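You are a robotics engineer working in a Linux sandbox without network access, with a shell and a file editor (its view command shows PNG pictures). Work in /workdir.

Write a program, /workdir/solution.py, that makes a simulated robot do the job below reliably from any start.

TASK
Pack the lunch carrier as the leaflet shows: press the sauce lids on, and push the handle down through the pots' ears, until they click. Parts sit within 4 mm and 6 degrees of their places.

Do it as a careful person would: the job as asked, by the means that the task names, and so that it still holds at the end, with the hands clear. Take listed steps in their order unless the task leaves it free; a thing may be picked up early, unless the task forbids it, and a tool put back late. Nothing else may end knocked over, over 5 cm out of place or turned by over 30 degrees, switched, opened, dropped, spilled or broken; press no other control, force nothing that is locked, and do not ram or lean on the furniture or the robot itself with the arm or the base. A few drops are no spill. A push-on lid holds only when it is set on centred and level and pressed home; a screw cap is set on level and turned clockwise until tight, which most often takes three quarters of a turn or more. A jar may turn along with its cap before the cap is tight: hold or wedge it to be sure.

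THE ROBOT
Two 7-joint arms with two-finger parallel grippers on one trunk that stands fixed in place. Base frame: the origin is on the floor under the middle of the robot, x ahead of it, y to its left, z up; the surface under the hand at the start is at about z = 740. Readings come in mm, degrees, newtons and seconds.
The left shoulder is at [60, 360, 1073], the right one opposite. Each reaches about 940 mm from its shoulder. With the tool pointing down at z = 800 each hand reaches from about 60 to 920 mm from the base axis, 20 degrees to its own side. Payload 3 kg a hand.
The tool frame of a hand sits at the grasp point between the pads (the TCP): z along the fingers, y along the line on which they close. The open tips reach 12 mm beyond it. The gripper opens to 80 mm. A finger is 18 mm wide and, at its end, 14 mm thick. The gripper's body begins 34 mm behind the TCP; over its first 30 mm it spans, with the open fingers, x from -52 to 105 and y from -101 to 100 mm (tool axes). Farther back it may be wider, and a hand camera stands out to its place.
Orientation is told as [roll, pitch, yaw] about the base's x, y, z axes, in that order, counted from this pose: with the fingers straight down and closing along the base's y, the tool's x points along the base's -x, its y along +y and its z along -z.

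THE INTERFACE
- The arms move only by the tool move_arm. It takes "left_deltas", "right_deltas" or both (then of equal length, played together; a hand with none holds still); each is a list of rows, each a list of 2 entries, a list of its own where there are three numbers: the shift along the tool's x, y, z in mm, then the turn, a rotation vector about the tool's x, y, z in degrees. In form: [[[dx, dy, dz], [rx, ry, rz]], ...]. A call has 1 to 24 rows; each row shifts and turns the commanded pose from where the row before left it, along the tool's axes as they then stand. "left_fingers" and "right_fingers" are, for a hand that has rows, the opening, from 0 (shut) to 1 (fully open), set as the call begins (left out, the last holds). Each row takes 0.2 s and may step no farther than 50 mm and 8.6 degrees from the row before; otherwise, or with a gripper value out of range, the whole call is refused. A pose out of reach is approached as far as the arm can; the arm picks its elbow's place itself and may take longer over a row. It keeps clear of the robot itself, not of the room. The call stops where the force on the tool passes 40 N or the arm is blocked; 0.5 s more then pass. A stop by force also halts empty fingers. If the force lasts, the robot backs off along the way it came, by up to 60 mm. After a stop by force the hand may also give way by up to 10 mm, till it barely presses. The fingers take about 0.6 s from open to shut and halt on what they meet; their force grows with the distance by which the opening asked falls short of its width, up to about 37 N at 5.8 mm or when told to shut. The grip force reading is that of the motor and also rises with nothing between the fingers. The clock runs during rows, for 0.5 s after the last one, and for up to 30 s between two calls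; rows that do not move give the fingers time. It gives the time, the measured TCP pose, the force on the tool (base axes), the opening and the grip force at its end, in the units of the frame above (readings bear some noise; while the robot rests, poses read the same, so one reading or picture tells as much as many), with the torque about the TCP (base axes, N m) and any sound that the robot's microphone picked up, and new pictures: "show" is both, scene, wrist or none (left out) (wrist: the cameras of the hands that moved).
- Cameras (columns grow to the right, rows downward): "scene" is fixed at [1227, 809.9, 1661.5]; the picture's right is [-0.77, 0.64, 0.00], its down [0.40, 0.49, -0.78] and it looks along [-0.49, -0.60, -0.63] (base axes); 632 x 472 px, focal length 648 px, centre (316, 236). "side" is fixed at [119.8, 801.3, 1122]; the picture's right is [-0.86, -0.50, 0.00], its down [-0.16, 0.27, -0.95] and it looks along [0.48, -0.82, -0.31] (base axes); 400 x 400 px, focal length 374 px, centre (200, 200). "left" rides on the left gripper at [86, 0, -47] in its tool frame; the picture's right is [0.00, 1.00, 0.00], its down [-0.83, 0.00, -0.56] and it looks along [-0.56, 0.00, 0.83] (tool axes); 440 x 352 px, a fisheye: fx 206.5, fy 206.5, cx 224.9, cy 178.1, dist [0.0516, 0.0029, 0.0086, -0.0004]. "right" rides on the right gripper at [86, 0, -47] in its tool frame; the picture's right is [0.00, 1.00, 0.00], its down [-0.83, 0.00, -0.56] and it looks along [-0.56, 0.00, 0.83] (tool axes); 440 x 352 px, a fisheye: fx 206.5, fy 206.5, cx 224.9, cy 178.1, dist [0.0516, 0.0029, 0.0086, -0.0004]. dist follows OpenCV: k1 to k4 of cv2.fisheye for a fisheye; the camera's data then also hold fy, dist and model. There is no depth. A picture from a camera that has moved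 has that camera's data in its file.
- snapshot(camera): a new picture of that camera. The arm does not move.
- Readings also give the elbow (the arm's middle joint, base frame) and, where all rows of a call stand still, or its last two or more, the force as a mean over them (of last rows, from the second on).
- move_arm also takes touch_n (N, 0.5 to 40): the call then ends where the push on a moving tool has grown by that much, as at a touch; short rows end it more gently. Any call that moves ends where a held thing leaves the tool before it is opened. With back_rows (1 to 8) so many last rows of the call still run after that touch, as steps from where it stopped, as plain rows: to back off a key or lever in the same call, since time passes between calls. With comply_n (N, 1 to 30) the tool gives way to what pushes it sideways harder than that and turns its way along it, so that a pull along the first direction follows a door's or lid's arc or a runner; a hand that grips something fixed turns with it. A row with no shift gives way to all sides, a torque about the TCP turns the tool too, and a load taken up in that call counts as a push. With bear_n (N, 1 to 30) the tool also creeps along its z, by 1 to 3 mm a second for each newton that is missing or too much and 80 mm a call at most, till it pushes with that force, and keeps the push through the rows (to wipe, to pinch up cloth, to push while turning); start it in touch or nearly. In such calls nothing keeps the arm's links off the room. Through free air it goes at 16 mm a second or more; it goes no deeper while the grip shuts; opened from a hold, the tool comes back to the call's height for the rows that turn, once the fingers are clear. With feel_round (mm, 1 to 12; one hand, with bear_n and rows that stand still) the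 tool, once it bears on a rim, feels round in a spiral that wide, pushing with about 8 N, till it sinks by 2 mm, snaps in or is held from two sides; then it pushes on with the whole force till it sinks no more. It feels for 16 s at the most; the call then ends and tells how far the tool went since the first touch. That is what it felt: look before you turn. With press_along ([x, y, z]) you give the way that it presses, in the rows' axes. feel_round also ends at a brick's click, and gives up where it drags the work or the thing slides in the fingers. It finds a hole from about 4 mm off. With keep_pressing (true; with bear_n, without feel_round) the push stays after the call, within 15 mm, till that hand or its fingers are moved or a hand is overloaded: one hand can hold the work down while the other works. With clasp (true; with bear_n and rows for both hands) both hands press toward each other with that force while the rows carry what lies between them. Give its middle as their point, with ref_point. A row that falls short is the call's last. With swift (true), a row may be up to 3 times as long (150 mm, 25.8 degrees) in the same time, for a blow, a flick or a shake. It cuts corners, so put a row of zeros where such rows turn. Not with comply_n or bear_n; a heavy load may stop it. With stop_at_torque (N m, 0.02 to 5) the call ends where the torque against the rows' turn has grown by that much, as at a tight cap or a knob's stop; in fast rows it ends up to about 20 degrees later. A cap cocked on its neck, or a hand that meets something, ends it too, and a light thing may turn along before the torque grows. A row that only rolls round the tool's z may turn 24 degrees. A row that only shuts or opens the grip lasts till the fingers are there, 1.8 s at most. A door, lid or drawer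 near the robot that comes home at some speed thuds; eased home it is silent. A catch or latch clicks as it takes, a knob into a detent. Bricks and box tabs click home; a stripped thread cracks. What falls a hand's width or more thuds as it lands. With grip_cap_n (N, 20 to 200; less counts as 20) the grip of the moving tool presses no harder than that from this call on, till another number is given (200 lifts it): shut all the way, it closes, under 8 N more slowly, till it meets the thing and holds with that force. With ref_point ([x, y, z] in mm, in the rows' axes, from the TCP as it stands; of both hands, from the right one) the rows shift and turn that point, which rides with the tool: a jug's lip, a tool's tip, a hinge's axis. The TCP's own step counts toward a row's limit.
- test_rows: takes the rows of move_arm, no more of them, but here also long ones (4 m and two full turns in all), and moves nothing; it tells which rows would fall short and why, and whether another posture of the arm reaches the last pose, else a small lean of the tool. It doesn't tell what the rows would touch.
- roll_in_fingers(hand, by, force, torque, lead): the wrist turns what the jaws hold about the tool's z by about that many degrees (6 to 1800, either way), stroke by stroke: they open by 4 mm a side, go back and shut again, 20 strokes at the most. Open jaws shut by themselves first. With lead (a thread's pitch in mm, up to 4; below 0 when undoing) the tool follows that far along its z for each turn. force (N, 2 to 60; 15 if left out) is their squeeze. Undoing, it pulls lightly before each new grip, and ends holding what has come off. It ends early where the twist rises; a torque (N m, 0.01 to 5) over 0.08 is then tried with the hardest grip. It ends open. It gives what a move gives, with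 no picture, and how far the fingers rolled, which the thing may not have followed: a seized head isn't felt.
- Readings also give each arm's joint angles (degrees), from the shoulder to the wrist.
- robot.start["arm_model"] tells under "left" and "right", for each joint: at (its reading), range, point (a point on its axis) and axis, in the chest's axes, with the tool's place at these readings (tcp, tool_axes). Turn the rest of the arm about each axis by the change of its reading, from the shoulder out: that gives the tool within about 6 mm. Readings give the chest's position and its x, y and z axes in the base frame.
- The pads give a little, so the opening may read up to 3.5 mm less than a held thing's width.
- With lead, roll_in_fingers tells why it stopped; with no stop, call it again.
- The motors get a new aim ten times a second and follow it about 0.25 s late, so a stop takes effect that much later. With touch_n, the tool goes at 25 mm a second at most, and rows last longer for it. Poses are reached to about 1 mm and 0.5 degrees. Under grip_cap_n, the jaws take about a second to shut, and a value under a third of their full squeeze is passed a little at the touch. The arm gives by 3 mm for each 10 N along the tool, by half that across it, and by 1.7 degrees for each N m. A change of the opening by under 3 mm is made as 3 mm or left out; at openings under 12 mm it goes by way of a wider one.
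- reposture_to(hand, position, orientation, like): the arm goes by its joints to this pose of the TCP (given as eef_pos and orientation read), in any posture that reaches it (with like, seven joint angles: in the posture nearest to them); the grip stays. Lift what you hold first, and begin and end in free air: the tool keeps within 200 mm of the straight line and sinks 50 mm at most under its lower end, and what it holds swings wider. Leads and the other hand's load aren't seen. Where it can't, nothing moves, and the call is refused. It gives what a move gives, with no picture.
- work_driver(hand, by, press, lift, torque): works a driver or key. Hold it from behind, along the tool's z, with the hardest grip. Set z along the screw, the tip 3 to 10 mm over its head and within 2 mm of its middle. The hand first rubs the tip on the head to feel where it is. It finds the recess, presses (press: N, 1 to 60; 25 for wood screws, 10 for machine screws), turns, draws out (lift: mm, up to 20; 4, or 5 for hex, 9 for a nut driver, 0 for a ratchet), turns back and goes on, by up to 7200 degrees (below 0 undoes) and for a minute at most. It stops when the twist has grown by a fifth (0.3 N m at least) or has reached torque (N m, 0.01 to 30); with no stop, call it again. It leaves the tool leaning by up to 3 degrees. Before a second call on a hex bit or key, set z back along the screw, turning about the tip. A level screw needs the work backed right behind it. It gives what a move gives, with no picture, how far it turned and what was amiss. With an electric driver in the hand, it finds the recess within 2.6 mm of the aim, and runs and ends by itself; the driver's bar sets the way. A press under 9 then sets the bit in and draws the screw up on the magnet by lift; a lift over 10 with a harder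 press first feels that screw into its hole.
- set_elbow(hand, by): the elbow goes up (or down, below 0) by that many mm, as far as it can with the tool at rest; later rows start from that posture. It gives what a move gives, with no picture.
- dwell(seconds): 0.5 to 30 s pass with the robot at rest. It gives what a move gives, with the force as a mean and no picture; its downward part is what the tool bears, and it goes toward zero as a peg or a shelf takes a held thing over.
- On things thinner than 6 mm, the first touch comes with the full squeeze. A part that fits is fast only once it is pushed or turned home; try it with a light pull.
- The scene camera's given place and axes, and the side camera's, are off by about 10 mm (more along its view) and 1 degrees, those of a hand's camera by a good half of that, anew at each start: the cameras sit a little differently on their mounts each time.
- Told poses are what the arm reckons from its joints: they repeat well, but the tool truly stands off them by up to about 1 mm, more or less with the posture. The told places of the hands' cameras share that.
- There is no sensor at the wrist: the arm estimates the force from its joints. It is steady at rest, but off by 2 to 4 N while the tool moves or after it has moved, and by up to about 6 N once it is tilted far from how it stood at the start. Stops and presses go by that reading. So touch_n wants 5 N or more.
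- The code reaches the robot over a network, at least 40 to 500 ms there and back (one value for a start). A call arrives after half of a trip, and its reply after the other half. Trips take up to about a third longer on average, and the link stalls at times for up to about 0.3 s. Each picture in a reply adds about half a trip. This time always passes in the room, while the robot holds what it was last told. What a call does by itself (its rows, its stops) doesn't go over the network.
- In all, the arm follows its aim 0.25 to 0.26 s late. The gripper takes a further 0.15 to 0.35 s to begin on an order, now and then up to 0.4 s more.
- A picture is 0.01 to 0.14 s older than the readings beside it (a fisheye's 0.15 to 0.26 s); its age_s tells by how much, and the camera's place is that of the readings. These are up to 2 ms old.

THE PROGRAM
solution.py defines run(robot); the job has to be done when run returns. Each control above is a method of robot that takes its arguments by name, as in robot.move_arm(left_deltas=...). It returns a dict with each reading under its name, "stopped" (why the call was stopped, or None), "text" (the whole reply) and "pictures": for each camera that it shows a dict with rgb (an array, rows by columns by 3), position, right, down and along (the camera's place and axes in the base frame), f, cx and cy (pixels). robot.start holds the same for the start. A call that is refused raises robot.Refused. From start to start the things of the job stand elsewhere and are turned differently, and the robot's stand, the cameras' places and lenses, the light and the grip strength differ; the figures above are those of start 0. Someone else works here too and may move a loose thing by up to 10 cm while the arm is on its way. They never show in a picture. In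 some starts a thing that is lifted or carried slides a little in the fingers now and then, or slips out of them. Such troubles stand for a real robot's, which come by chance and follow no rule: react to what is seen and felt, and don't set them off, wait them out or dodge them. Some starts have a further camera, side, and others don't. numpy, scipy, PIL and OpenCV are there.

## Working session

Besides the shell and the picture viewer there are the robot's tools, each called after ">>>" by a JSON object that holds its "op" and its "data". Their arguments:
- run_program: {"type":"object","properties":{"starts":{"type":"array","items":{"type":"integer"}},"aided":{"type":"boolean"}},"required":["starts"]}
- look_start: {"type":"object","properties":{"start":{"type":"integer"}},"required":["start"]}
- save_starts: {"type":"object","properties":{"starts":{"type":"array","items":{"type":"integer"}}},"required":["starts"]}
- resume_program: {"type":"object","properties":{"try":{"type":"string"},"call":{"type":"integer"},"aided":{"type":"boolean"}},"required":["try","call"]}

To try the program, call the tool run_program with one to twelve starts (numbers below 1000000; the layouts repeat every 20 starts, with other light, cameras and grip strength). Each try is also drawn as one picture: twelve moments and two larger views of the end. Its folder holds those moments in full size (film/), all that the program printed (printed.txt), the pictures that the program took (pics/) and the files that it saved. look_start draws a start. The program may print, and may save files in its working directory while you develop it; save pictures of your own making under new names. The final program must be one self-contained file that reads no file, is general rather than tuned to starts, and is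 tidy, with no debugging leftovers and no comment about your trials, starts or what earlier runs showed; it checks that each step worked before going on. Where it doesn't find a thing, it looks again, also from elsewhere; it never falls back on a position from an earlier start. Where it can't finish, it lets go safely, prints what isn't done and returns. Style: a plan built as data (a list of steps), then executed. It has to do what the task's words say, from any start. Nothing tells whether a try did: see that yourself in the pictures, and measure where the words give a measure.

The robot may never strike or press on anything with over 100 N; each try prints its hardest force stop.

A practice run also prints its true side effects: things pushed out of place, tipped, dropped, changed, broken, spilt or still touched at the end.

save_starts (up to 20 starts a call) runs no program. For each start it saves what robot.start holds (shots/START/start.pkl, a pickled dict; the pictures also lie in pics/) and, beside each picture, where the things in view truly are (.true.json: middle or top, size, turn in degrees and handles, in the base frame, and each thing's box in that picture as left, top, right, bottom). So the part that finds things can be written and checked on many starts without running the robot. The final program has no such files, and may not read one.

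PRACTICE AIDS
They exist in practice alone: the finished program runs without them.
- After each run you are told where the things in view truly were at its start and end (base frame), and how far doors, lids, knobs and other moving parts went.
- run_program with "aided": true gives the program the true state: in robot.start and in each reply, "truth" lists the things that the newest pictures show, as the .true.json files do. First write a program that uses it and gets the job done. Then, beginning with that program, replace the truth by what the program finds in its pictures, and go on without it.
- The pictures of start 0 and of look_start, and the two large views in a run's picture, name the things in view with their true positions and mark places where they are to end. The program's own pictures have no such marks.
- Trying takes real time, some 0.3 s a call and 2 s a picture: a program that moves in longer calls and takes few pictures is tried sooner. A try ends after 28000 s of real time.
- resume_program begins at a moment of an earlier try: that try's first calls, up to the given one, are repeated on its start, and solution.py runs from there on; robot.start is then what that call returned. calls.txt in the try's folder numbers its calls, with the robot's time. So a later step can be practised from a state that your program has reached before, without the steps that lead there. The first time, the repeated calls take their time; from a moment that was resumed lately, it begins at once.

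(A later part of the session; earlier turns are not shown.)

```bash
cd /workdir; sed -n 300,615p runs/039_start1241/log.txt | cut -c1-190 | grep -v -E "^\s*[0-9.]+ (move|snap|test)" | head -200
```

```text
LOWER short -0.3 end [ 640.3 -101.6  792.9]y90.0t0.3 is [ 639.8 -101.4  793. ]y90.1t0.1
THREAD True calls 3 is [ 639.8 -101.4  793. ]y90.1t0.1
   #203 l t414 n5  {'fingers': 0.16} [586.7, -65.8, 834.2] [0.0, -0.1, -123.9] F [2.2, 1.3, 1.7] g 13.7 0.1
   #204 l t416 n6   [586.9, -65.7, 879.2] [0.0, -0.1, -123.9] F [2.5, 0.1, 0.3] g 13.7 0.0
TAG inspect yellow pot
   #205 l t420 n13   [572.2, -101.9, 921.8] [-0.1, 18.0, 179.8] F [1.8, 0.8, 0.6] g 13.7 0.0
   #206 l t420 n1  {'show': 'wrist'} [572.3, -101.8, 921.6] [-0.1, 18.0, 179.9] F [1.9, 0.7, 0.6] g 13.7 0.1
CHECK yellow pot err [ 0.1  0.2 -0. ]y-0.3t0.0 agree 0.95 shift [ 0.7 -0.4] | true-est [0.6 1.6 0.1] tilt 0 yaw 0.3
TAG topple corn slice[ 549.9 -280.7  748. ]y-0.0t0.0
TAG take right cost 0 corn slice[ 549.9 -280.7  748. ]y-0.0t0.0 pick [ 553.2 -281.6  771.7]rpy[  0. -25. 165.] put [ 553.2 -281.6  771.7]rpy[  0. -25. 165.]
   #207 l t426 n24   [491.0, 449.1, 1026.4] [0.4, -1.9, -20.7] F [1.4, 0.8, 1.2] g 13.7 0.0
   #208 l t427 n4   [481.3, 520.7, 1039.3] [-0.3, -0.1, 0.0] F [3.5, 2.2, 1.2] g 13.7 0.1
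   #209 r t433 n24  {'fingers': 0.58} [547.8, -300.5, 913.0] [5.4, -22.3, 151.0] F [-1.4, -1.6, -0.5] g 47.2 0.2
   #210 r t434 n3  {'fingers': 0.58} [553.3, -281.2, 901.5] [0.0, -25.0, 165.2] F [0.7, -1.6, 2.9] g 47.2 0.0
   #211 r t435 n1  {'show': 'wrist'} [553.2, -281.5, 901.7] [0.0, -25.0, 165.1] F [0.7, -1.9, 2.9] g 47.2 0.1
   #212 r t437 n6   [570.3, -285.8, 808.0] [0.0, -25.1, 165.1] F [0.0, -2.1, 2.8] g 47.2 0.0
   #213 r t438 n1  {'show': 'wrist'} [570.3, -285.8, 808.2] [0.0, -25.0, 165.1] F [-0.1, -1.7, 3.6] g 47.2 0.0
FINDTOP 0.65 False corn slice[ 550.1 -281.1  748.1]y0.0t0.1 | true-est [-0.1  1.1 -0.1] tilt 0
   #214 r t440 n2  {'touch_n': 10} [561.2, -284.0, 790.2] [0.0, -25.0, 165.1] F [0.6, -0.8, 0.1] g 47.2 0.0
   #215 r t442 n8  {'touch_n': 7} [553.5, -281.5, 772.7] [0.0, -25.0, 165.1] F [1.1, -1.6, 2.0] g 47.2 0.0
   #216 r t444 n5  {'grip_cap_n': 20.0, 'fingers': 0.0} [553.5, -281.4, 772.9] [0.0, -25.0, 165.1] F [1.1, -1.8, 2.1] g 34.7 17.5
   #217 r t446 n6   [553.3, -281.9, 797.3] [0.0, -25.0, 165.1] F [-0.1, -1.0, 2.0] g 34.7 17.6
TOOK True corn slice[ 550.1 -281.1  748.1]y0.0t0.1 | true-est [-1.1  0.1 24.9] tilt 0
   #218 r t453 n24   [674.1, 28.2, 912.9] [0.1, 50.1, 113.2] F [-1.6, 0.5, 0.0] g 29.2 0.0 J [ 75  73 -60  63   8  78 -78] heard: thud stopped in row 24 (right hand): the held thing left the
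PRINT a corn slice into each quarter of the yellow pot: the right hand did not arrive: stopped in row 24 (right hand): the held thing left the tool; the commanded pose is now the measured on
   #219 r t455 n5  {'fingers': 0.44} [674.0, 28.3, 913.1] [0.1, 50.1, 113.2] F [-1.4, 0.7, 0.1] g 34.7 0.1 J [ 75  73 -60  63   8  78 -78]
   #220 r t457 n7   [660.5, 59.8, 942.1] [0.1, 50.1, 113.2] F [-1.2, 1.1, 0.1] g 34.7 0.0 J [ 74  72 -60  55   8  85 -78]
TAG survey corn slice
   #221 r t462 n24  {'fingers': 1.0} [620.0, -139.3, 1010.6] [-0.1, 15.2, -0.1] F [-0.6, -0.3, 1.4] g 79.6 0.0
   #222 r t463 n1  {'show': 'wrist'} [620.0, -139.7, 1010.6] [-0.1, 15.2, 0.0] F [-0.6, 0.0, 1.1] g 79.6 0.1
   #223 r t465 n9  {'fingers': 1.0} [620.7, -360.1, 1010.2] [0.0, 15.2, 0.0] F [0.7, -0.4, 2.3] g 79.6 0.2
   #224 r t466 n1  {'show': 'wrist'} [620.7, -359.7, 1010.3] [-0.1, 15.2, 0.0] F [-0.1, -0.9, 2.3] g 79.6 0.0
   #225 r t469 n9  {'fingers': 1.0} [620.3, -579.6, 1010.0] [0.2, 14.9, 0.1] F [0.3, -1.0, 2.3] g 79.6 0.0
   #226 r t469 n1  {'show': 'wrist'} [620.1, -579.7, 1010.2] [0.1, 14.8, 0.1] F [0.4, -0.4, 2.2] g 79.6 0.0
   #227 r t472 n7   [480.7, -519.3, 1040.7] [-0.1, -0.6, -0.1] F [0.6, 0.3, 0.0] g 79.6 0.0
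   #228 l t476 n17  {'fingers': 1.0} [619.9, -19.5, 1011.1] [-0.2, 15.0, -0.2] F [1.7, 3.3, -0.5] g 80.0 0.1
   #229 l t476 n1  {'show': 'wrist'} [619.9, -19.8, 1010.9] [-0.3, 15.0, -0.2] F [1.8, 3.2, -0.9] g 80.0 0.0
   #230 l t479 n8  {'fingers': 1.0} [620.3, 180.4, 1010.4] [-0.4, 15.0, -0.2] F [1.7, 1.1, -0.4] g 80.0 0.1
   #231 l t479 n1  {'show': 'wrist'} [620.4, 180.0, 1010.6] [-0.3, 15.0, -0.2] F [1.8, 1.2, -0.4] g 80.0 0.0
   #232 l t482 n8  {'fingers': 1.0} [620.6, 380.3, 1010.2] [-0.4, 15.0, -0.2] F [1.1, 0.6, -0.4] g 80.0 0.0
   #233 l t482 n1  {'show': 'wrist'} [620.5, 379.9, 1010.2] [-0.3, 15.0, -0.2] F [1.2, 0.3, -0.6] g 80.0 0.1
FOLLOW True yellow pot[ 640.7 -101.1  792.9]y90.0t0.3 moved [0.4 0.5] 0.3 agree 0.78 | true-est [0.2 1.1 0.1] tilt 0 yaw 0.0
TOPPLED corn slice[671.   33.1 749.7]y-65.0t0.0 | true-est [1.  0.9 3.3] tilt 90
FOLLOW True yellow pot[ 640.7 -101.1  792.9]y90.0t0.3 moved [ 0. -0.] 0.0 agree 0.78 | true-est [0.2 1.1 0.1] tilt 0 yaw 0.0
SCENE green pot[468.6   8.7 747.9]y89.8t0.0 red lid[749.7 258.4 747.6]y-0.0t0.2 handle[ 679.3 -435.5  756. ]y90.1t90.0 corn slice[ 777.2 -368.   739.9]y-0.0t0.0 corn slice[ 490.8 -325.2  748
STATE 233
ROLL 90 -> 85 right cost 113 corn slice[671.   33.1 749.7]y-65.0t0.0 pick [669.4  36.5 773.1]rpy[  0.  28. 115.] put [ 530.  -436.9  770.5]rpy[ 0. 40. 90.]
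TAG take right cost 113 corn slice[671.   33.1 749.7]y-65.0t0.0 pick [669.4  36.5 773.1]rpy[  0.  28. 115.] put [ 530.  -436.9  770.5]rpy[ 0. 40. 90.]
   #234 l t497 n9   [479.6, 519.7, 1040.0] [0.0, 0.2, -0.2] F [2.3, 2.3, 0.0] g 80.0 0.1
   #235 r t502 n21  {'fingers': 0.58} [668.4, 36.5, 903.0] [0.1, 28.1, 115.2] F [-1.1, 0.6, 1.4] g 46.4 0.0
   #236 r t503 n1  {'show': 'wrist'} [668.4, 36.5, 902.8] [0.1, 28.1, 115.1] F [-2.0, 0.3, 0.9] g 46.4 0.1
   #237 r t504 n6  {'fingers': 0.58} [665.0, 50.4, 807.9] [0.1, 28.2, 114.0] F [-2.1, 2.3, 1.4] g 46.4 0.0
   #238 r t505 n1  {'show': 'wrist'} [665.1, 50.1, 807.9] [0.1, 28.2, 114.0] F [-1.9, 1.8, 1.3] g 46.4 0.0
   #239 r t507 n6  {'touch_n': 10} [669.1, 42.0, 789.4] [0.1, 28.2, 114.0] F [-1.4, 1.5, 0.6] g 46.4 0.2
   #240 r t509 n7  {'touch_n': 7} [672.6, 33.1, 772.2] [0.1, 28.2, 114.0] F [-0.5, 1.6, 1.6] g 46.4 0.0
   #241 r t512 n5  {'grip_cap_n': 20.0, 'fingers': 0.0} [672.3, 33.3, 772.3] [0.1, 28.2, 114.5] F [0.0, 1.7, 1.0] g 34.7 18.9
   #242 r t513 n6   [672.2, 33.5, 797.3] [0.1, 28.2, 114.5] F [-0.3, 0.9, 1.9] g 34.7 18.4
TOOK True corn slice[674.1  29.4 748.9]y-65.8t0.0 | true-est [-2.1  4.6 29.1] tilt 90
TAG aside [ 530.  -445.4  748.4]y-90.0t12.0
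   #243 r t519 n24   [529.8, -436.8, 815.3] [0.0, 40.0, 89.0] F [0.2, 1.3, 0.6] g 34.7 18.5 J [  77   61  -64  138   34   29 -101]
   #244 r t520 n2   [530.1, -436.2, 790.8] [0.0, 39.9, 89.0] F [1.0, 1.1, -0.3] g 34.7 18.2 J [  74   62  -61  137   35   27 -100]
   #245 r t522 n8  {'touch_n': 7} [530.2, -436.2, 774.1] [0.0, 39.9, 89.0] F [-1.4, 1.1, 2.2] g 34.7 18.9 J [ 72  63 -58 136  36  26 -99] stopped in row 8 (right hand): the force on the tool
LOWER short 2.2 end [ 530.  -445.4  748.4]y-90.0t12.0 is [ 530.  -444.8  752. ]y-89.9t11.7
   #246 r t524 n5  {'fingers': 0.51} [530.2, -436.2, 774.1] [0.0, 39.9, 89.0] F [-1.4, 1.1, 1.8] g 41.0 0.1 J [ 72  63 -58 136  36  26 -99]
   #247 r t526 n6   [531.1, -407.0, 809.1] [0.0, 39.9, 89.0] F [-1.2, 0.7, 0.4] g 41.0 0.1 J [ 79  61 -64 137  32  31 -96]
STATE 247
TAG take right cost 27 corn slice[ 530.  -441.4  748. ]y0.0t0.0 pick [ 528.8 -446.3  775. ]rpy[ 0. -7. 75.] put [617.3 -77.7 824.5]rpy[  0.  -7. 135.]
   #248 r t530 n11  {'fingers': 0.58} [528.5, -446.3, 904.7] [-0.2, -6.8, 74.9] F [-0.8, 0.3, 1.9] g 46.8 0.2
   #249 r t530 n1  {'show': 'wrist'} [528.6, -446.4, 904.6] [-0.2, -6.8, 74.9] F [-0.9, 0.7, 2.3] g 46.8 0.1
   #250 r t532 n6   [527.4, -451.3, 814.2] [-0.2, -6.8, 74.9] F [-1.1, 0.3, 2.8] g 46.8 0.2
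   #251 r t533 n1  {'show': 'wrist'} [527.3, -451.0, 814.4] [-0.2, -6.8, 74.9] F [-1.1, 0.4, 2.8] g 46.8 0.1
FINDTOP 0.55 True corn slice[ 530.3 -441.6  750.4]y-91.3t0.0 | true-est [ 0.7 -0.4  2.6] tilt 90
TOOK False corn slice[ 530.3 -441.6  750.4]y-91.3t0.0 | true-est [ 0.7 -0.4  2.6] tilt 90
STATE 251
ROLL 90 -> 91 right cost 53 corn slice[ 530.3 -441.6  750.4]y-91.3t0.0 pick [ 530.2 -445.   774.1]rpy[ -0. -25.  89.] put [ 530.  -436.9  770.5]rpy[ 0. 40. 90.]
TAG take right cost 53 corn slice[ 530.3 -441.6  750.4]y-91.3t0.0 pick [ 530.2 -445.   774.1]rpy[ -0. -25.  89.] put [ 530.  -436.9  770.5]rpy[ 0. 40. 90.]
   #252 r t539 n7  {'fingers': 0.58} [529.8, -444.9, 904.6] [-0.4, -24.9, 89.0] F [-0.5, -1.8, 1.5] g 46.8 0.1
   #253 r t540 n1  {'show': 'wrist'} [529.9, -445.1, 904.4] [-0.4, -24.9, 89.0] F [-0.7, -1.6, 1.3] g 46.8 0.0
   #254 r t542 n6  {'fingers': 0.58} [530.1, -461.8, 810.5] [-0.2, -25.0, 89.5] F [-1.9, -1.6, 2.3] g 46.8 0.0
   #255 r t543 n1  {'show': 'wrist'} [530.1, -461.8, 810.4] [-0.2, -24.9, 89.5] F [-1.6, -1.4, 2.2] g 46.8 0.1
   #256 r t545 n6  {'touch_n': 10} [529.6, -453.9, 792.0] [-0.1, -24.9, 88.5] F [-1.4, -0.4, 1.9] g 46.8 0.0
   #257 r t547 n8  {'touch_n': 7} [530.6, -445.7, 774.0] [-0.1, -24.9, 88.5] F [-0.5, -1.4, 1.5] g 46.8 0.0
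   #258 r t549 n5  {'grip_cap_n': 20.0, 'fingers': 0.0} [530.6, -445.8, 773.9] [-0.1, -24.9, 88.4] F [-0.2, -1.6, 1.9] g 34.7 19.5
   #259 r t551 n6   [529.9, -445.6, 799.3] [-0.1, -25.0, 88.5] F [-1.1, -1.8, 0.4] g 34.7 19.4
TOOK True corn slice[ 530.5 -441.7  750.3]y-91.5t0.0 | true-est [-0.5 -0.3 28.7] tilt 90
TAG aside [ 530.  -456.9  757.5]y-90.0t65.0
   #260 r t554 n12   [530.2, -437.0, 818.5] [-0.1, 40.0, 90.2] F [-0.7, 0.9, -0.4] g 34.7 18.7 J [  79   65  -66  138   41   30 -107]
   #261 r t555 n2   [529.9, -436.8, 792.3] [-0.1, 39.9, 90.2] F [-1.2, 1.6, 0.6] g 34.7 19.0 J [  76   66  -62  137   42   28 -106]
   #262 r t558 n8  {'touch_n': 7} [530.2, -437.6, 773.2] [-0.4, 40.2, 89.6] F [-0.1, 1.4, -0.6] g 34.7 19.2 J [  75   68  -59  136   44   27 -105]
LOWER short 0.6 end [ 530.  -456.9  757.5]y-90.0t65.0 is [ 530.2 -457.4  759.6]y-90.2t65.1
   #263 r t560 n5  {'fingers': 0.51} [530.1, -437.5, 773.2] [-0.4, 40.2, 89.6] F [0.0, 1.6, -0.3] g 40.6 0.2 J [  75   68  -59  136   44   27 -105]
   #264 r t561 n6   [530.0, -408.7, 807.2] [-0.4, 40.2, 89.6] F [-0.8, 0.7, -1.6] g 40.6 0.0 J [  82   66  -65  137   40   33 -102]
STATE 264
TAG take right cost 27 corn slice[ 530.2 -442.5  748. ]y0.0t0.0 pick [ 528.9 -447.4  775. ]rpy[ 0. -7. 75.] put [617.3 -77.7 824.5]rpy[  0.  -7. 135.]
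   #265 r t565 n11  {'fingers': 0.58} [529.5, -447.3, 906.1] [0.1, -7.0, 74.9] F [0.3, 0.9, 0.2] g 46.8 0.1
   #266 r t566 n1  {'show': 'wrist'} [529.6, -447.2, 906.0] [0.1, -7.0, 74.9] F [0.3, 1.1, 0.2] g 46.8 0.0
   #267 r t568 n6   [528.2, -446.4, 814.2] [0.1, -7.0, 74.9] F [-0.8, 1.0, 1.5] g 46.8 0.0
   #268 r t568 n1  {'show': 'wrist'} [528.2, -446.3, 814.4] [0.1, -7.0, 74.9] F [-0.3, 0.9, 1.6] g 46.8 0.0
   #269 r t570 n2  {'touch_n': 10} [528.2, -444.2, 795.3] [0.1, -7.0, 74.9] F [-0.1, -0.5, 2.7] g 46.8 0.1
   #270 r t572 n8  {'touch_n': 7} [529.3, -442.3, 775.6] [0.1, -7.0, 74.9] F [0.9, 0.0, 0.8] g 46.8 0.1
   #271 r t574 n5  {'grip_cap_n': 20.0, 'fingers': 0.0} [529.2, -442.3, 775.6] [0.1, -7.0, 74.9] F [0.8, 0.0, 0.7] g 35.5 18.2
   #272 r t576 n6   [528.9, -441.9, 799.9] [0.1, -7.0, 74.9] F [-0.9, 0.0, 1.6] g 35.5 18.2
TOOK True corn slice[ 530.1 -436.9  747.9]y75.0t0.0 | true-est [ 0.9  0.9 24.1] tilt 180
TAG set corn slice
   #273 r t581 n20   [617.4, -77.9, 884.9] [0.1, -7.0, 134.9] F [-0.1, -0.8, 1.5] g 35.5 18.0
   #274 r t582 n1  {'show': 'wrist'} [617.4, -77.9, 885.2] [0.1, -7.0, 134.9] F [-0.5, -0.6, 1.6] g 35.5 17.7
HOLD corn slice slide 0.0 agree 0.58 used False | true-est [-0.6  0.1  0.5] tilt 180
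FOLLOW True yellow pot[ 639.8 -100.8  792.9]y90.0t0.3 moved [-0.8  0.3] 0.0 agree 0.70 | true-est [1.1 0.8 0.1] tilt 0 yaw 0.0
   #275 r t584 n3   [616.7, -77.0, 877.7] [0.1, -7.0, 134.9] F [0.0, -0.5, 1.3] g 35.5 17.8
   #276 r t585 n2   [617.2, -77.9, 852.7] [0.1, -7.0, 134.9] F [-0.7, -0.2, 2.5] g 35.5 17.4
   #277 r t587 n8  {'touch_n': 7} [617.1, -77.4, 832.9] [0.1, -7.0, 134.9] F [0.1, 0.9, 0.8] g 35.5 17.6
LOWER short 0.2 end [613.3 -74.  797.5]y135.0t0.3 is [613.3 -73.6 805.2]y135.0t0.0
THREAD True calls 3 is [613.3 -73.6 805.2]y135.0t0.0
   #278 r t589 n5  {'fingers': 0.51} [617.1, -77.4, 832.8] [0.1, -7.0, 134.9] F [0.3, 0.8, 0.8] g 40.6 0.0
   #279 r t590 n6   [621.1, -81.4, 878.0] [0.1, -7.0, 134.9] F [1.0, -0.6, 0.7] g 40.6 0.0
TAG inspect corn slice
   #280 r t592 n7   [565.9, -26.1, 922.0] [-0.1, 17.8, 134.9] F [-1.3, 1.5, 0.7] g 40.6 0.0
   #281 r t593 n1  {'show': 'wrist'} [565.7, -26.1, 921.6] [0.0, 17.7, 134.9] F [0.0, 0.9, 1.2] g 40.6 0.1
FOLLOW True yellow pot[ 640.1 -101.   792.9]y90.0t0.3 moved [-0.2 -0.1] 0.0 agree 0.85 | true-est [0.8 1.1 0.1] tilt 0 yaw 0.0
CHECK corn slice err [ 0.  1. -0.]y-0.0t0.0 agree 0.83 shift [ 1.  -0.3] | true-est [0.5 0.9 0.5] tilt 180
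STATE 281
TAG take right cost 32 corn slice[ 498.3 -196.2  748. ]y-0.0t0.0 pick [ 497.1 -201.   775. ]rpy[ 0. -7. 75.] put [664.  -77.5 824.3]rpy[ 0. -7. 45.]
   #282 r t597 n14  {'fingers': 0.58} [497.6, -200.8, 905.5] [0.0, -7.2, 75.2] F [0.2, -1.2, 2.1] g 46.4 0.1
   #283 r t598 n1  {'show': 'wrist'} [497.7, -201.0, 905.5] [0.0, -7.1, 75.3] F [-0.1, -0.8, 1.4] g 46.4 0.1
   #284 r t600 n6   [495.9, -206.5, 814.9] [0.1, -7.0, 74.9] F [-0.3, 1.1, 2.7] g 46.4 0.2
   #285 r t601 n1  {'show': 'wrist'} [495.9, -206.4, 814.5] [0.1, -7.0, 74.9] F [-0.5, 0.4, 1.5] g 46.4 0.1
FINDTOP 0.71 False corn slice[ 498.7 -196.2  748. ]y75.0t0.0 | true-est [ 0.3  1.2 -0. ] tilt 0
   #286 r t603 n2  {'touch_n': 10} [496.0, -204.1, 794.7] [0.1, -7.0, 74.8] F [-1.0, -0.6, 2.1] g 46.4 0.0
   #287 r t605 n7  {'touch_n': 7} [497.7, -201.5, 775.2] [0.1, -7.0, 74.9] F [-0.4, -0.3, 1.5] g 46.4 0.0
   #288 r t607 n5  {'grip_cap_n': 20.0, 'fingers': 0.0} [497.8, -201.5, 775.2] [0.1, -7.0, 74.9] F [-0.4, -0.2, 1.4] g 34.7 17.2
   #289 r t609 n6   [497.3, -201.5, 800.0] [0.1, -7.0, 74.9] F [-0.6, 0.3, 0.5] g 34.7 17.4
TOOK True corn slice[ 498.7 -196.2  748. ]y75.0t0.0 | true-est [ 0.3  1.2 25. ] tilt 0
TAG set corn slice
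   #290 r t613 n16   [663.9, -77.7, 884.1] [0.2, -6.9, 44.9] F [-1.6, 0.9, 2.2] g 34.7 17.6
   #291 r t614 n1  {'show': 'wrist'} [663.9, -77.5, 884.2] [0.2, -6.8, 45.0] F [-1.4, 1.0, 2.2] g 34.7 17.8
HOLD corn slice slide 0.0 agree 0.63 used False | true-est [ 1.4  0.7 -0. ] tilt 0
FOLLOW True yellow pot[ 640.5 -100.2  792.9]y90.0t0.3 moved [0.1 0.8] 0.0 agree 0.67 | true-est [0.4 0.2 0.1] tilt 0 yaw 0.0
   #292 r t615 n3   [663.8, -77.8, 876.9] [0.2, -6.9, 44.9] F [0.2, 0.3, 1.6] g 34.7 17.8
   #293 r t616 n2   [663.8, -77.3, 851.7] [0.2, -6.9, 45.0] F [-0.9, 0.0, 0.9] g 34.7 17.2
   #294 r t618 n8  {'touch_n': 7} [663.7, -77.4, 832.0] [0.2, -6.9, 45.0] F [-0.1, 0.2, 0.9] g 34.7 17.7
LOWER short 0.0 end [667.5 -73.6 797.3]y45.0t0.3 is [667.4 -73.5 804.8]y45.1t0.1
THREAD True calls 3 is [667.4 -73.5 804.8]y45.1t0.1
   #295 r t620 n5  {'fingers': 0.51} [663.7, -77.4, 832.0] [0.2, -6.9, 45.0] F [-0.2, 0.2, 1.2] g 40.6 0.0
   #296 r t622 n6   [660.3, -81.5, 876.3] [0.2, -6.9, 45.0] F [0.3, -1.2, 2.3] g 40.6 0.1
TAG inspect corn slice
   #297 r t625 n14   [650.4, -8.9, 921.5] [0.2, 18.3, 105.0] F [0.6, -0.8, 1.0] g 40.6 0.1
   #298 r t626 n1  {'show': 'wrist'} [650.5, -8.8, 921.5] [0.1, 18.3, 104.9] F [0.6, -0.5, 1.1] g 40.6 0.1
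FOLLOW True yellow pot[ 640.3 -100.6  792.9]y90.0t0.3 moved [-0.1 -0.1] 0.0 agree 0.90 | true-est [0.6 0.6 0.1] tilt 0 yaw 0.0
CHECK corn slice err [-0.  -1.3 -0. ]y-0.0t0.0 agree 0.85 shift [ 0.6 -0.3] | true-est [0.7 0.6 0.7] tilt 0
TAG topple corn slice[ 490.8 -325.2  748. ]y0.0t0.0
TAG take right cost 0 corn slice[ 490.8 -325.2  748. ]y0.0t0.0 pick [ 491.7 -328.4  771.7]rpy[  0. -25. 105.] put [ 491.7 -328.4  771.7]rpy[  0. -25. 105.]
   #299 r t629 n12  {'fingers': 0.58} [490.9, -327.8, 901.9] [0.0, -25.1, 104.7] F [-0.8, -0.8, 1.8] g 46.8 0.0
   #300 r t630 n1  {'show': 'wrist'} [491.1, -327.9, 901.9] [0.0, -25.0, 104.7] F [0.0, 0.0, 1.9] g 46.8 0.0
   #301 r t632 n6   [495.1, -344.0, 807.9] [0.2, -25.1, 104.8] F [-2.0, -2.1, 2.1] g 46.8 0.0
   #302 r t633 n1  {'show': 'wrist'} [495.0, -344.2, 807.7] [0.2, -25.1, 104.7] F [-1.1, -1.8, 2.5] g 46.8 0.0
   #303 r t635 n2  {'touch_n': 10} [493.0, -336.7, 789.3] [0.2, -25.1, 104.7] F [-0.4, 0.2, 3.0] g 46.8 0.0
   #304 r t637 n7  {'touch_n': 7} [490.8, -329.3, 771.4] [0.1, -25.1, 105.2] F [0.4, -0.9, 2.8] g 46.8 0.0
   #305 r t639 n5  {'grip_cap_n': 20.0, 'fingers': 0.0} [491.3, -328.9, 771.5] [0.1, -25.0, 105.2] F [-1.2, -1.8, 1.9] g 35.5 17.0
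   #306 r t641 n6   [490.9, -329.0, 796.6] [0.1, -25.0, 105.2] F [0.0, -1.0, 0.9] g 35.5 17.3
TOOK True corn slice[ 490.6 -325.3  748.2]y0.0t0.1 | true-est [-0.6  1.3 24.8] tilt 0
   #307 r t648 n24   [650.1, -233.9, 899.3] [20.9, 43.3, -43.2] F [-1.4, -2.9, 0.9] g 35.5 17.7 J [ 43  46 -53 101  74  93  14]
   #308 r t650 n4   [670.8, -221.1, 912.5] [0.0, 50.2, -72.1] F [-2.0, -2.7, 2.0] g 35.5 17.5 J [ 40  48 -53  95  77  98  38]
   #309 r t652 n11   [670.3, -220.7, 792.9] [0.1, 50.2, -72.0] F [-1.0, -2.0, 0.6] g 35.5 17.6 J [ 36  60 -45  92  83  92  32]
   #310 r t654 n5  {'fingers': 0.75} [670.3, -220.7, 793.0] [0.1, 50.2, -72.0] F [-0.9, -1.8, 0.7] g 60.5 0.0 J [ 36  60 -45  92  83  92  32]
   #311 r t656 n7   [670.6, -220.6, 913.2] [0.1, 50.1, -72.0] F [-1.5, 0.6, 1.0] g 60.5 0.1 J [ 40  48 -52  96  77  97  38]
STATE 311
TAG take right cost 38 corn slice[ 777.2 -368.   739.9]y-0.0t0.0 pick [ 777.2 -363.   766.9]rpy[ 0.  7. 90.] put [ 616.6 -124.1  824.5]rpy[ 0.  7. 45.]
   #312 r t662 n24  {'fingers': 0.58} [757.5, -338.5, 900.1] [3.7, -0.9, 61.2] F [0.5, -0.2, 1.2] g 46.4 0.1
   #313 r t664 n6  {'fingers': 0.58} [776.7, -362.5, 897.1] [0.1, 6.9, 90.1] F [0.1, 1.4, 2.4] g 46.4 0.0
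   #314 r t665 n1  {'show': 'wrist'} [776.5, -362.9, 896.9] [0.1, 7.0, 90.0] F [-0.5, 0.0, 1.9] g 46.4 0.0
   #315 r t667 n6   [777.9, -358.3, 806.4] [0.1, 7.0, 90.1] F [-1.1, 0.8, 2.9] g 46.4 0.1
   #316 r t668 n1  {'show': 'wrist'} [777.7, -358.6, 806.3] [0.1, 6.9, 90.0] F [-1.1, 0.6, 2.9] g 46.4 0.0
   #317 r t669 n2  {'touch_n': 10} [777.4, -361.2, 786.3] [0.1, 7.0, 90.0] F [0.1, -0.4, 1.6] g 46.4 0.1
   #318 r t671 n7  {'touch_n': 7} [777.7, -363.1, 766.6] [0.1, 6.9, 90.1] F [-0.5, 0.2, 1.1] g 46.4 0.0
   #319 r t674 n5  {'grip_cap_n': 20.0, 'fingers': 0.0} [777.8, -363.5, 766.6] [0.1, 6.9, 90.0] F [-0.8, -0.6, 0.0] g 34.7 17.5
   #320 r t675 n6   [778.0, -363.6, 791.2] [0.1, 6.9, 90.1] F [-0.2, -0.2, 1.5] g 34.7 17.8
TOOK True corn slice[ 778.2 -368.2  740. ]y90.0t0.0 | true-est [-0.2  0.2 25. ] tilt 0
TAG set corn slice
   #321 r t680 n17   [651.5, -88.0, 923.9] [0.4, 7.0, 45.1] F [0.5, 1.7, 0.6] g 34.7 17.8
   #322 r t680 n1  {'show': 'wrist'} [651.6, -88.3, 924.0] [0.4, 7.0, 45.1] F [0.5, 1.6, 0.7] g 34.7 17.2
HOLD corn slice slide 0.0 agree 0.74 used False | true-est [ 1.1  0.8 -0.4] tilt 1
FOLLOW True yellow pot[ 640.4 -100.2  792.9]y90.0t0.3 moved [0.4 0.4] 0.0 agree 0.83 | true-est [0.5 0.3 0.1] tilt 0 yaw 0.0
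   #323 r t682 n3   [617.1, -124.4, 876.2] [0.4, 6.9, 45.1] F [0.1, -0.1, 2.0] g 34.7 17.5
   #324 r t683 n2   [616.7, -124.1, 850.9] [0.4, 7.0, 45.1] F [-1.4, -0.8, 2.2] g 34.7 17.4
   #325 r t685 n8  {'touch_n': 7} [616.4, -124.4, 831.1] [0.4, 7.0, 45.1] F [-0.1, -0.2, 2.3] g 34.7 17.3
LOWER short -0.5 end [ 613.2 -127.4  797.5]y45.0t0.3 is [ 612.7 -127.9  804.5]y45.0t0.3
THREAD True calls 3 is [ 612.7 -127.9  804.5]y45.0t0.3
   #326 r t687 n5  {'fingers': 0.51} [616.5, -124.4, 831.3] [0.4, 7.0, 45.1] F [-0.5, -0.6, 2.8] g 40.6 0.0
   #327 r t689 n6   [620.5, -120.1, 875.8] [0.4, 7.0, 45.1] F [0.0, -1.6, 1.3] g 40.6 0.1
TAG inspect corn slice
   #328 r t690 n2   [659.4, -80.4, 921.3] [-0.3, 18.3, 44.9] F [-0.3, 0.0, 1.0] g 40.6 0.1
   #329 r t690 n1  {'show': 'wrist'} [659.7, -80.1, 921.3] [-0.1, 18.2, 45.0] F [0.2, 0.4, 0.7] g 40.6 0.1
FOLLOW True yellow pot[ 640.2 -100.2  792.9]y89.7t0.3 moved [0.1 0.2] -0.2 agree 0.88 | true-est [0.6 0.3 0.1] tilt 0 yaw 0.3
CHECK corn slice err [-0.1 -0.7 -0. ]y-0.0t0.0 agree 0.86 shift [ 0.2 -0.4] | true-est [0.5 0.4 0.5] tilt 0
STATE 329
TAG take right cost 47 corn slice[ 671.1 -220.8  748. ]y0.0t0.0 pick [ 672.4 -225.6  775. ]rpy[  0.  -7. 105.] put [ 663.4 -123.9  824.3]rpy[ -0.  -7. -45.]
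   #330 r t694 n14  {'fingers': 0.58} [672.0, -224.9, 904.7] [0.0, -6.7, 105.1] F [-1.0, 0.7, 2.1] g 46.8 0.1
   #331 r t695 n1  {'show': 'wrist'} [672.0, -224.9, 904.7] [0.0, -6.6, 105.0] F [-0.9, 0.6, 2.2] g 46.8 0.0
   #332 r t696 n3   [668.2, -229.5, 814.5] [0.1, -7.2, 105.0] F [-0.5, -1.1, 2.4] g 46.8 0.1
   #333 r t697 n1  {'show': 'wrist'} [668.1, -229.3, 814.9] [0.1, -7.2, 105.0] F [0.0, -1.6, 2.8] g 46.8 0.0
```

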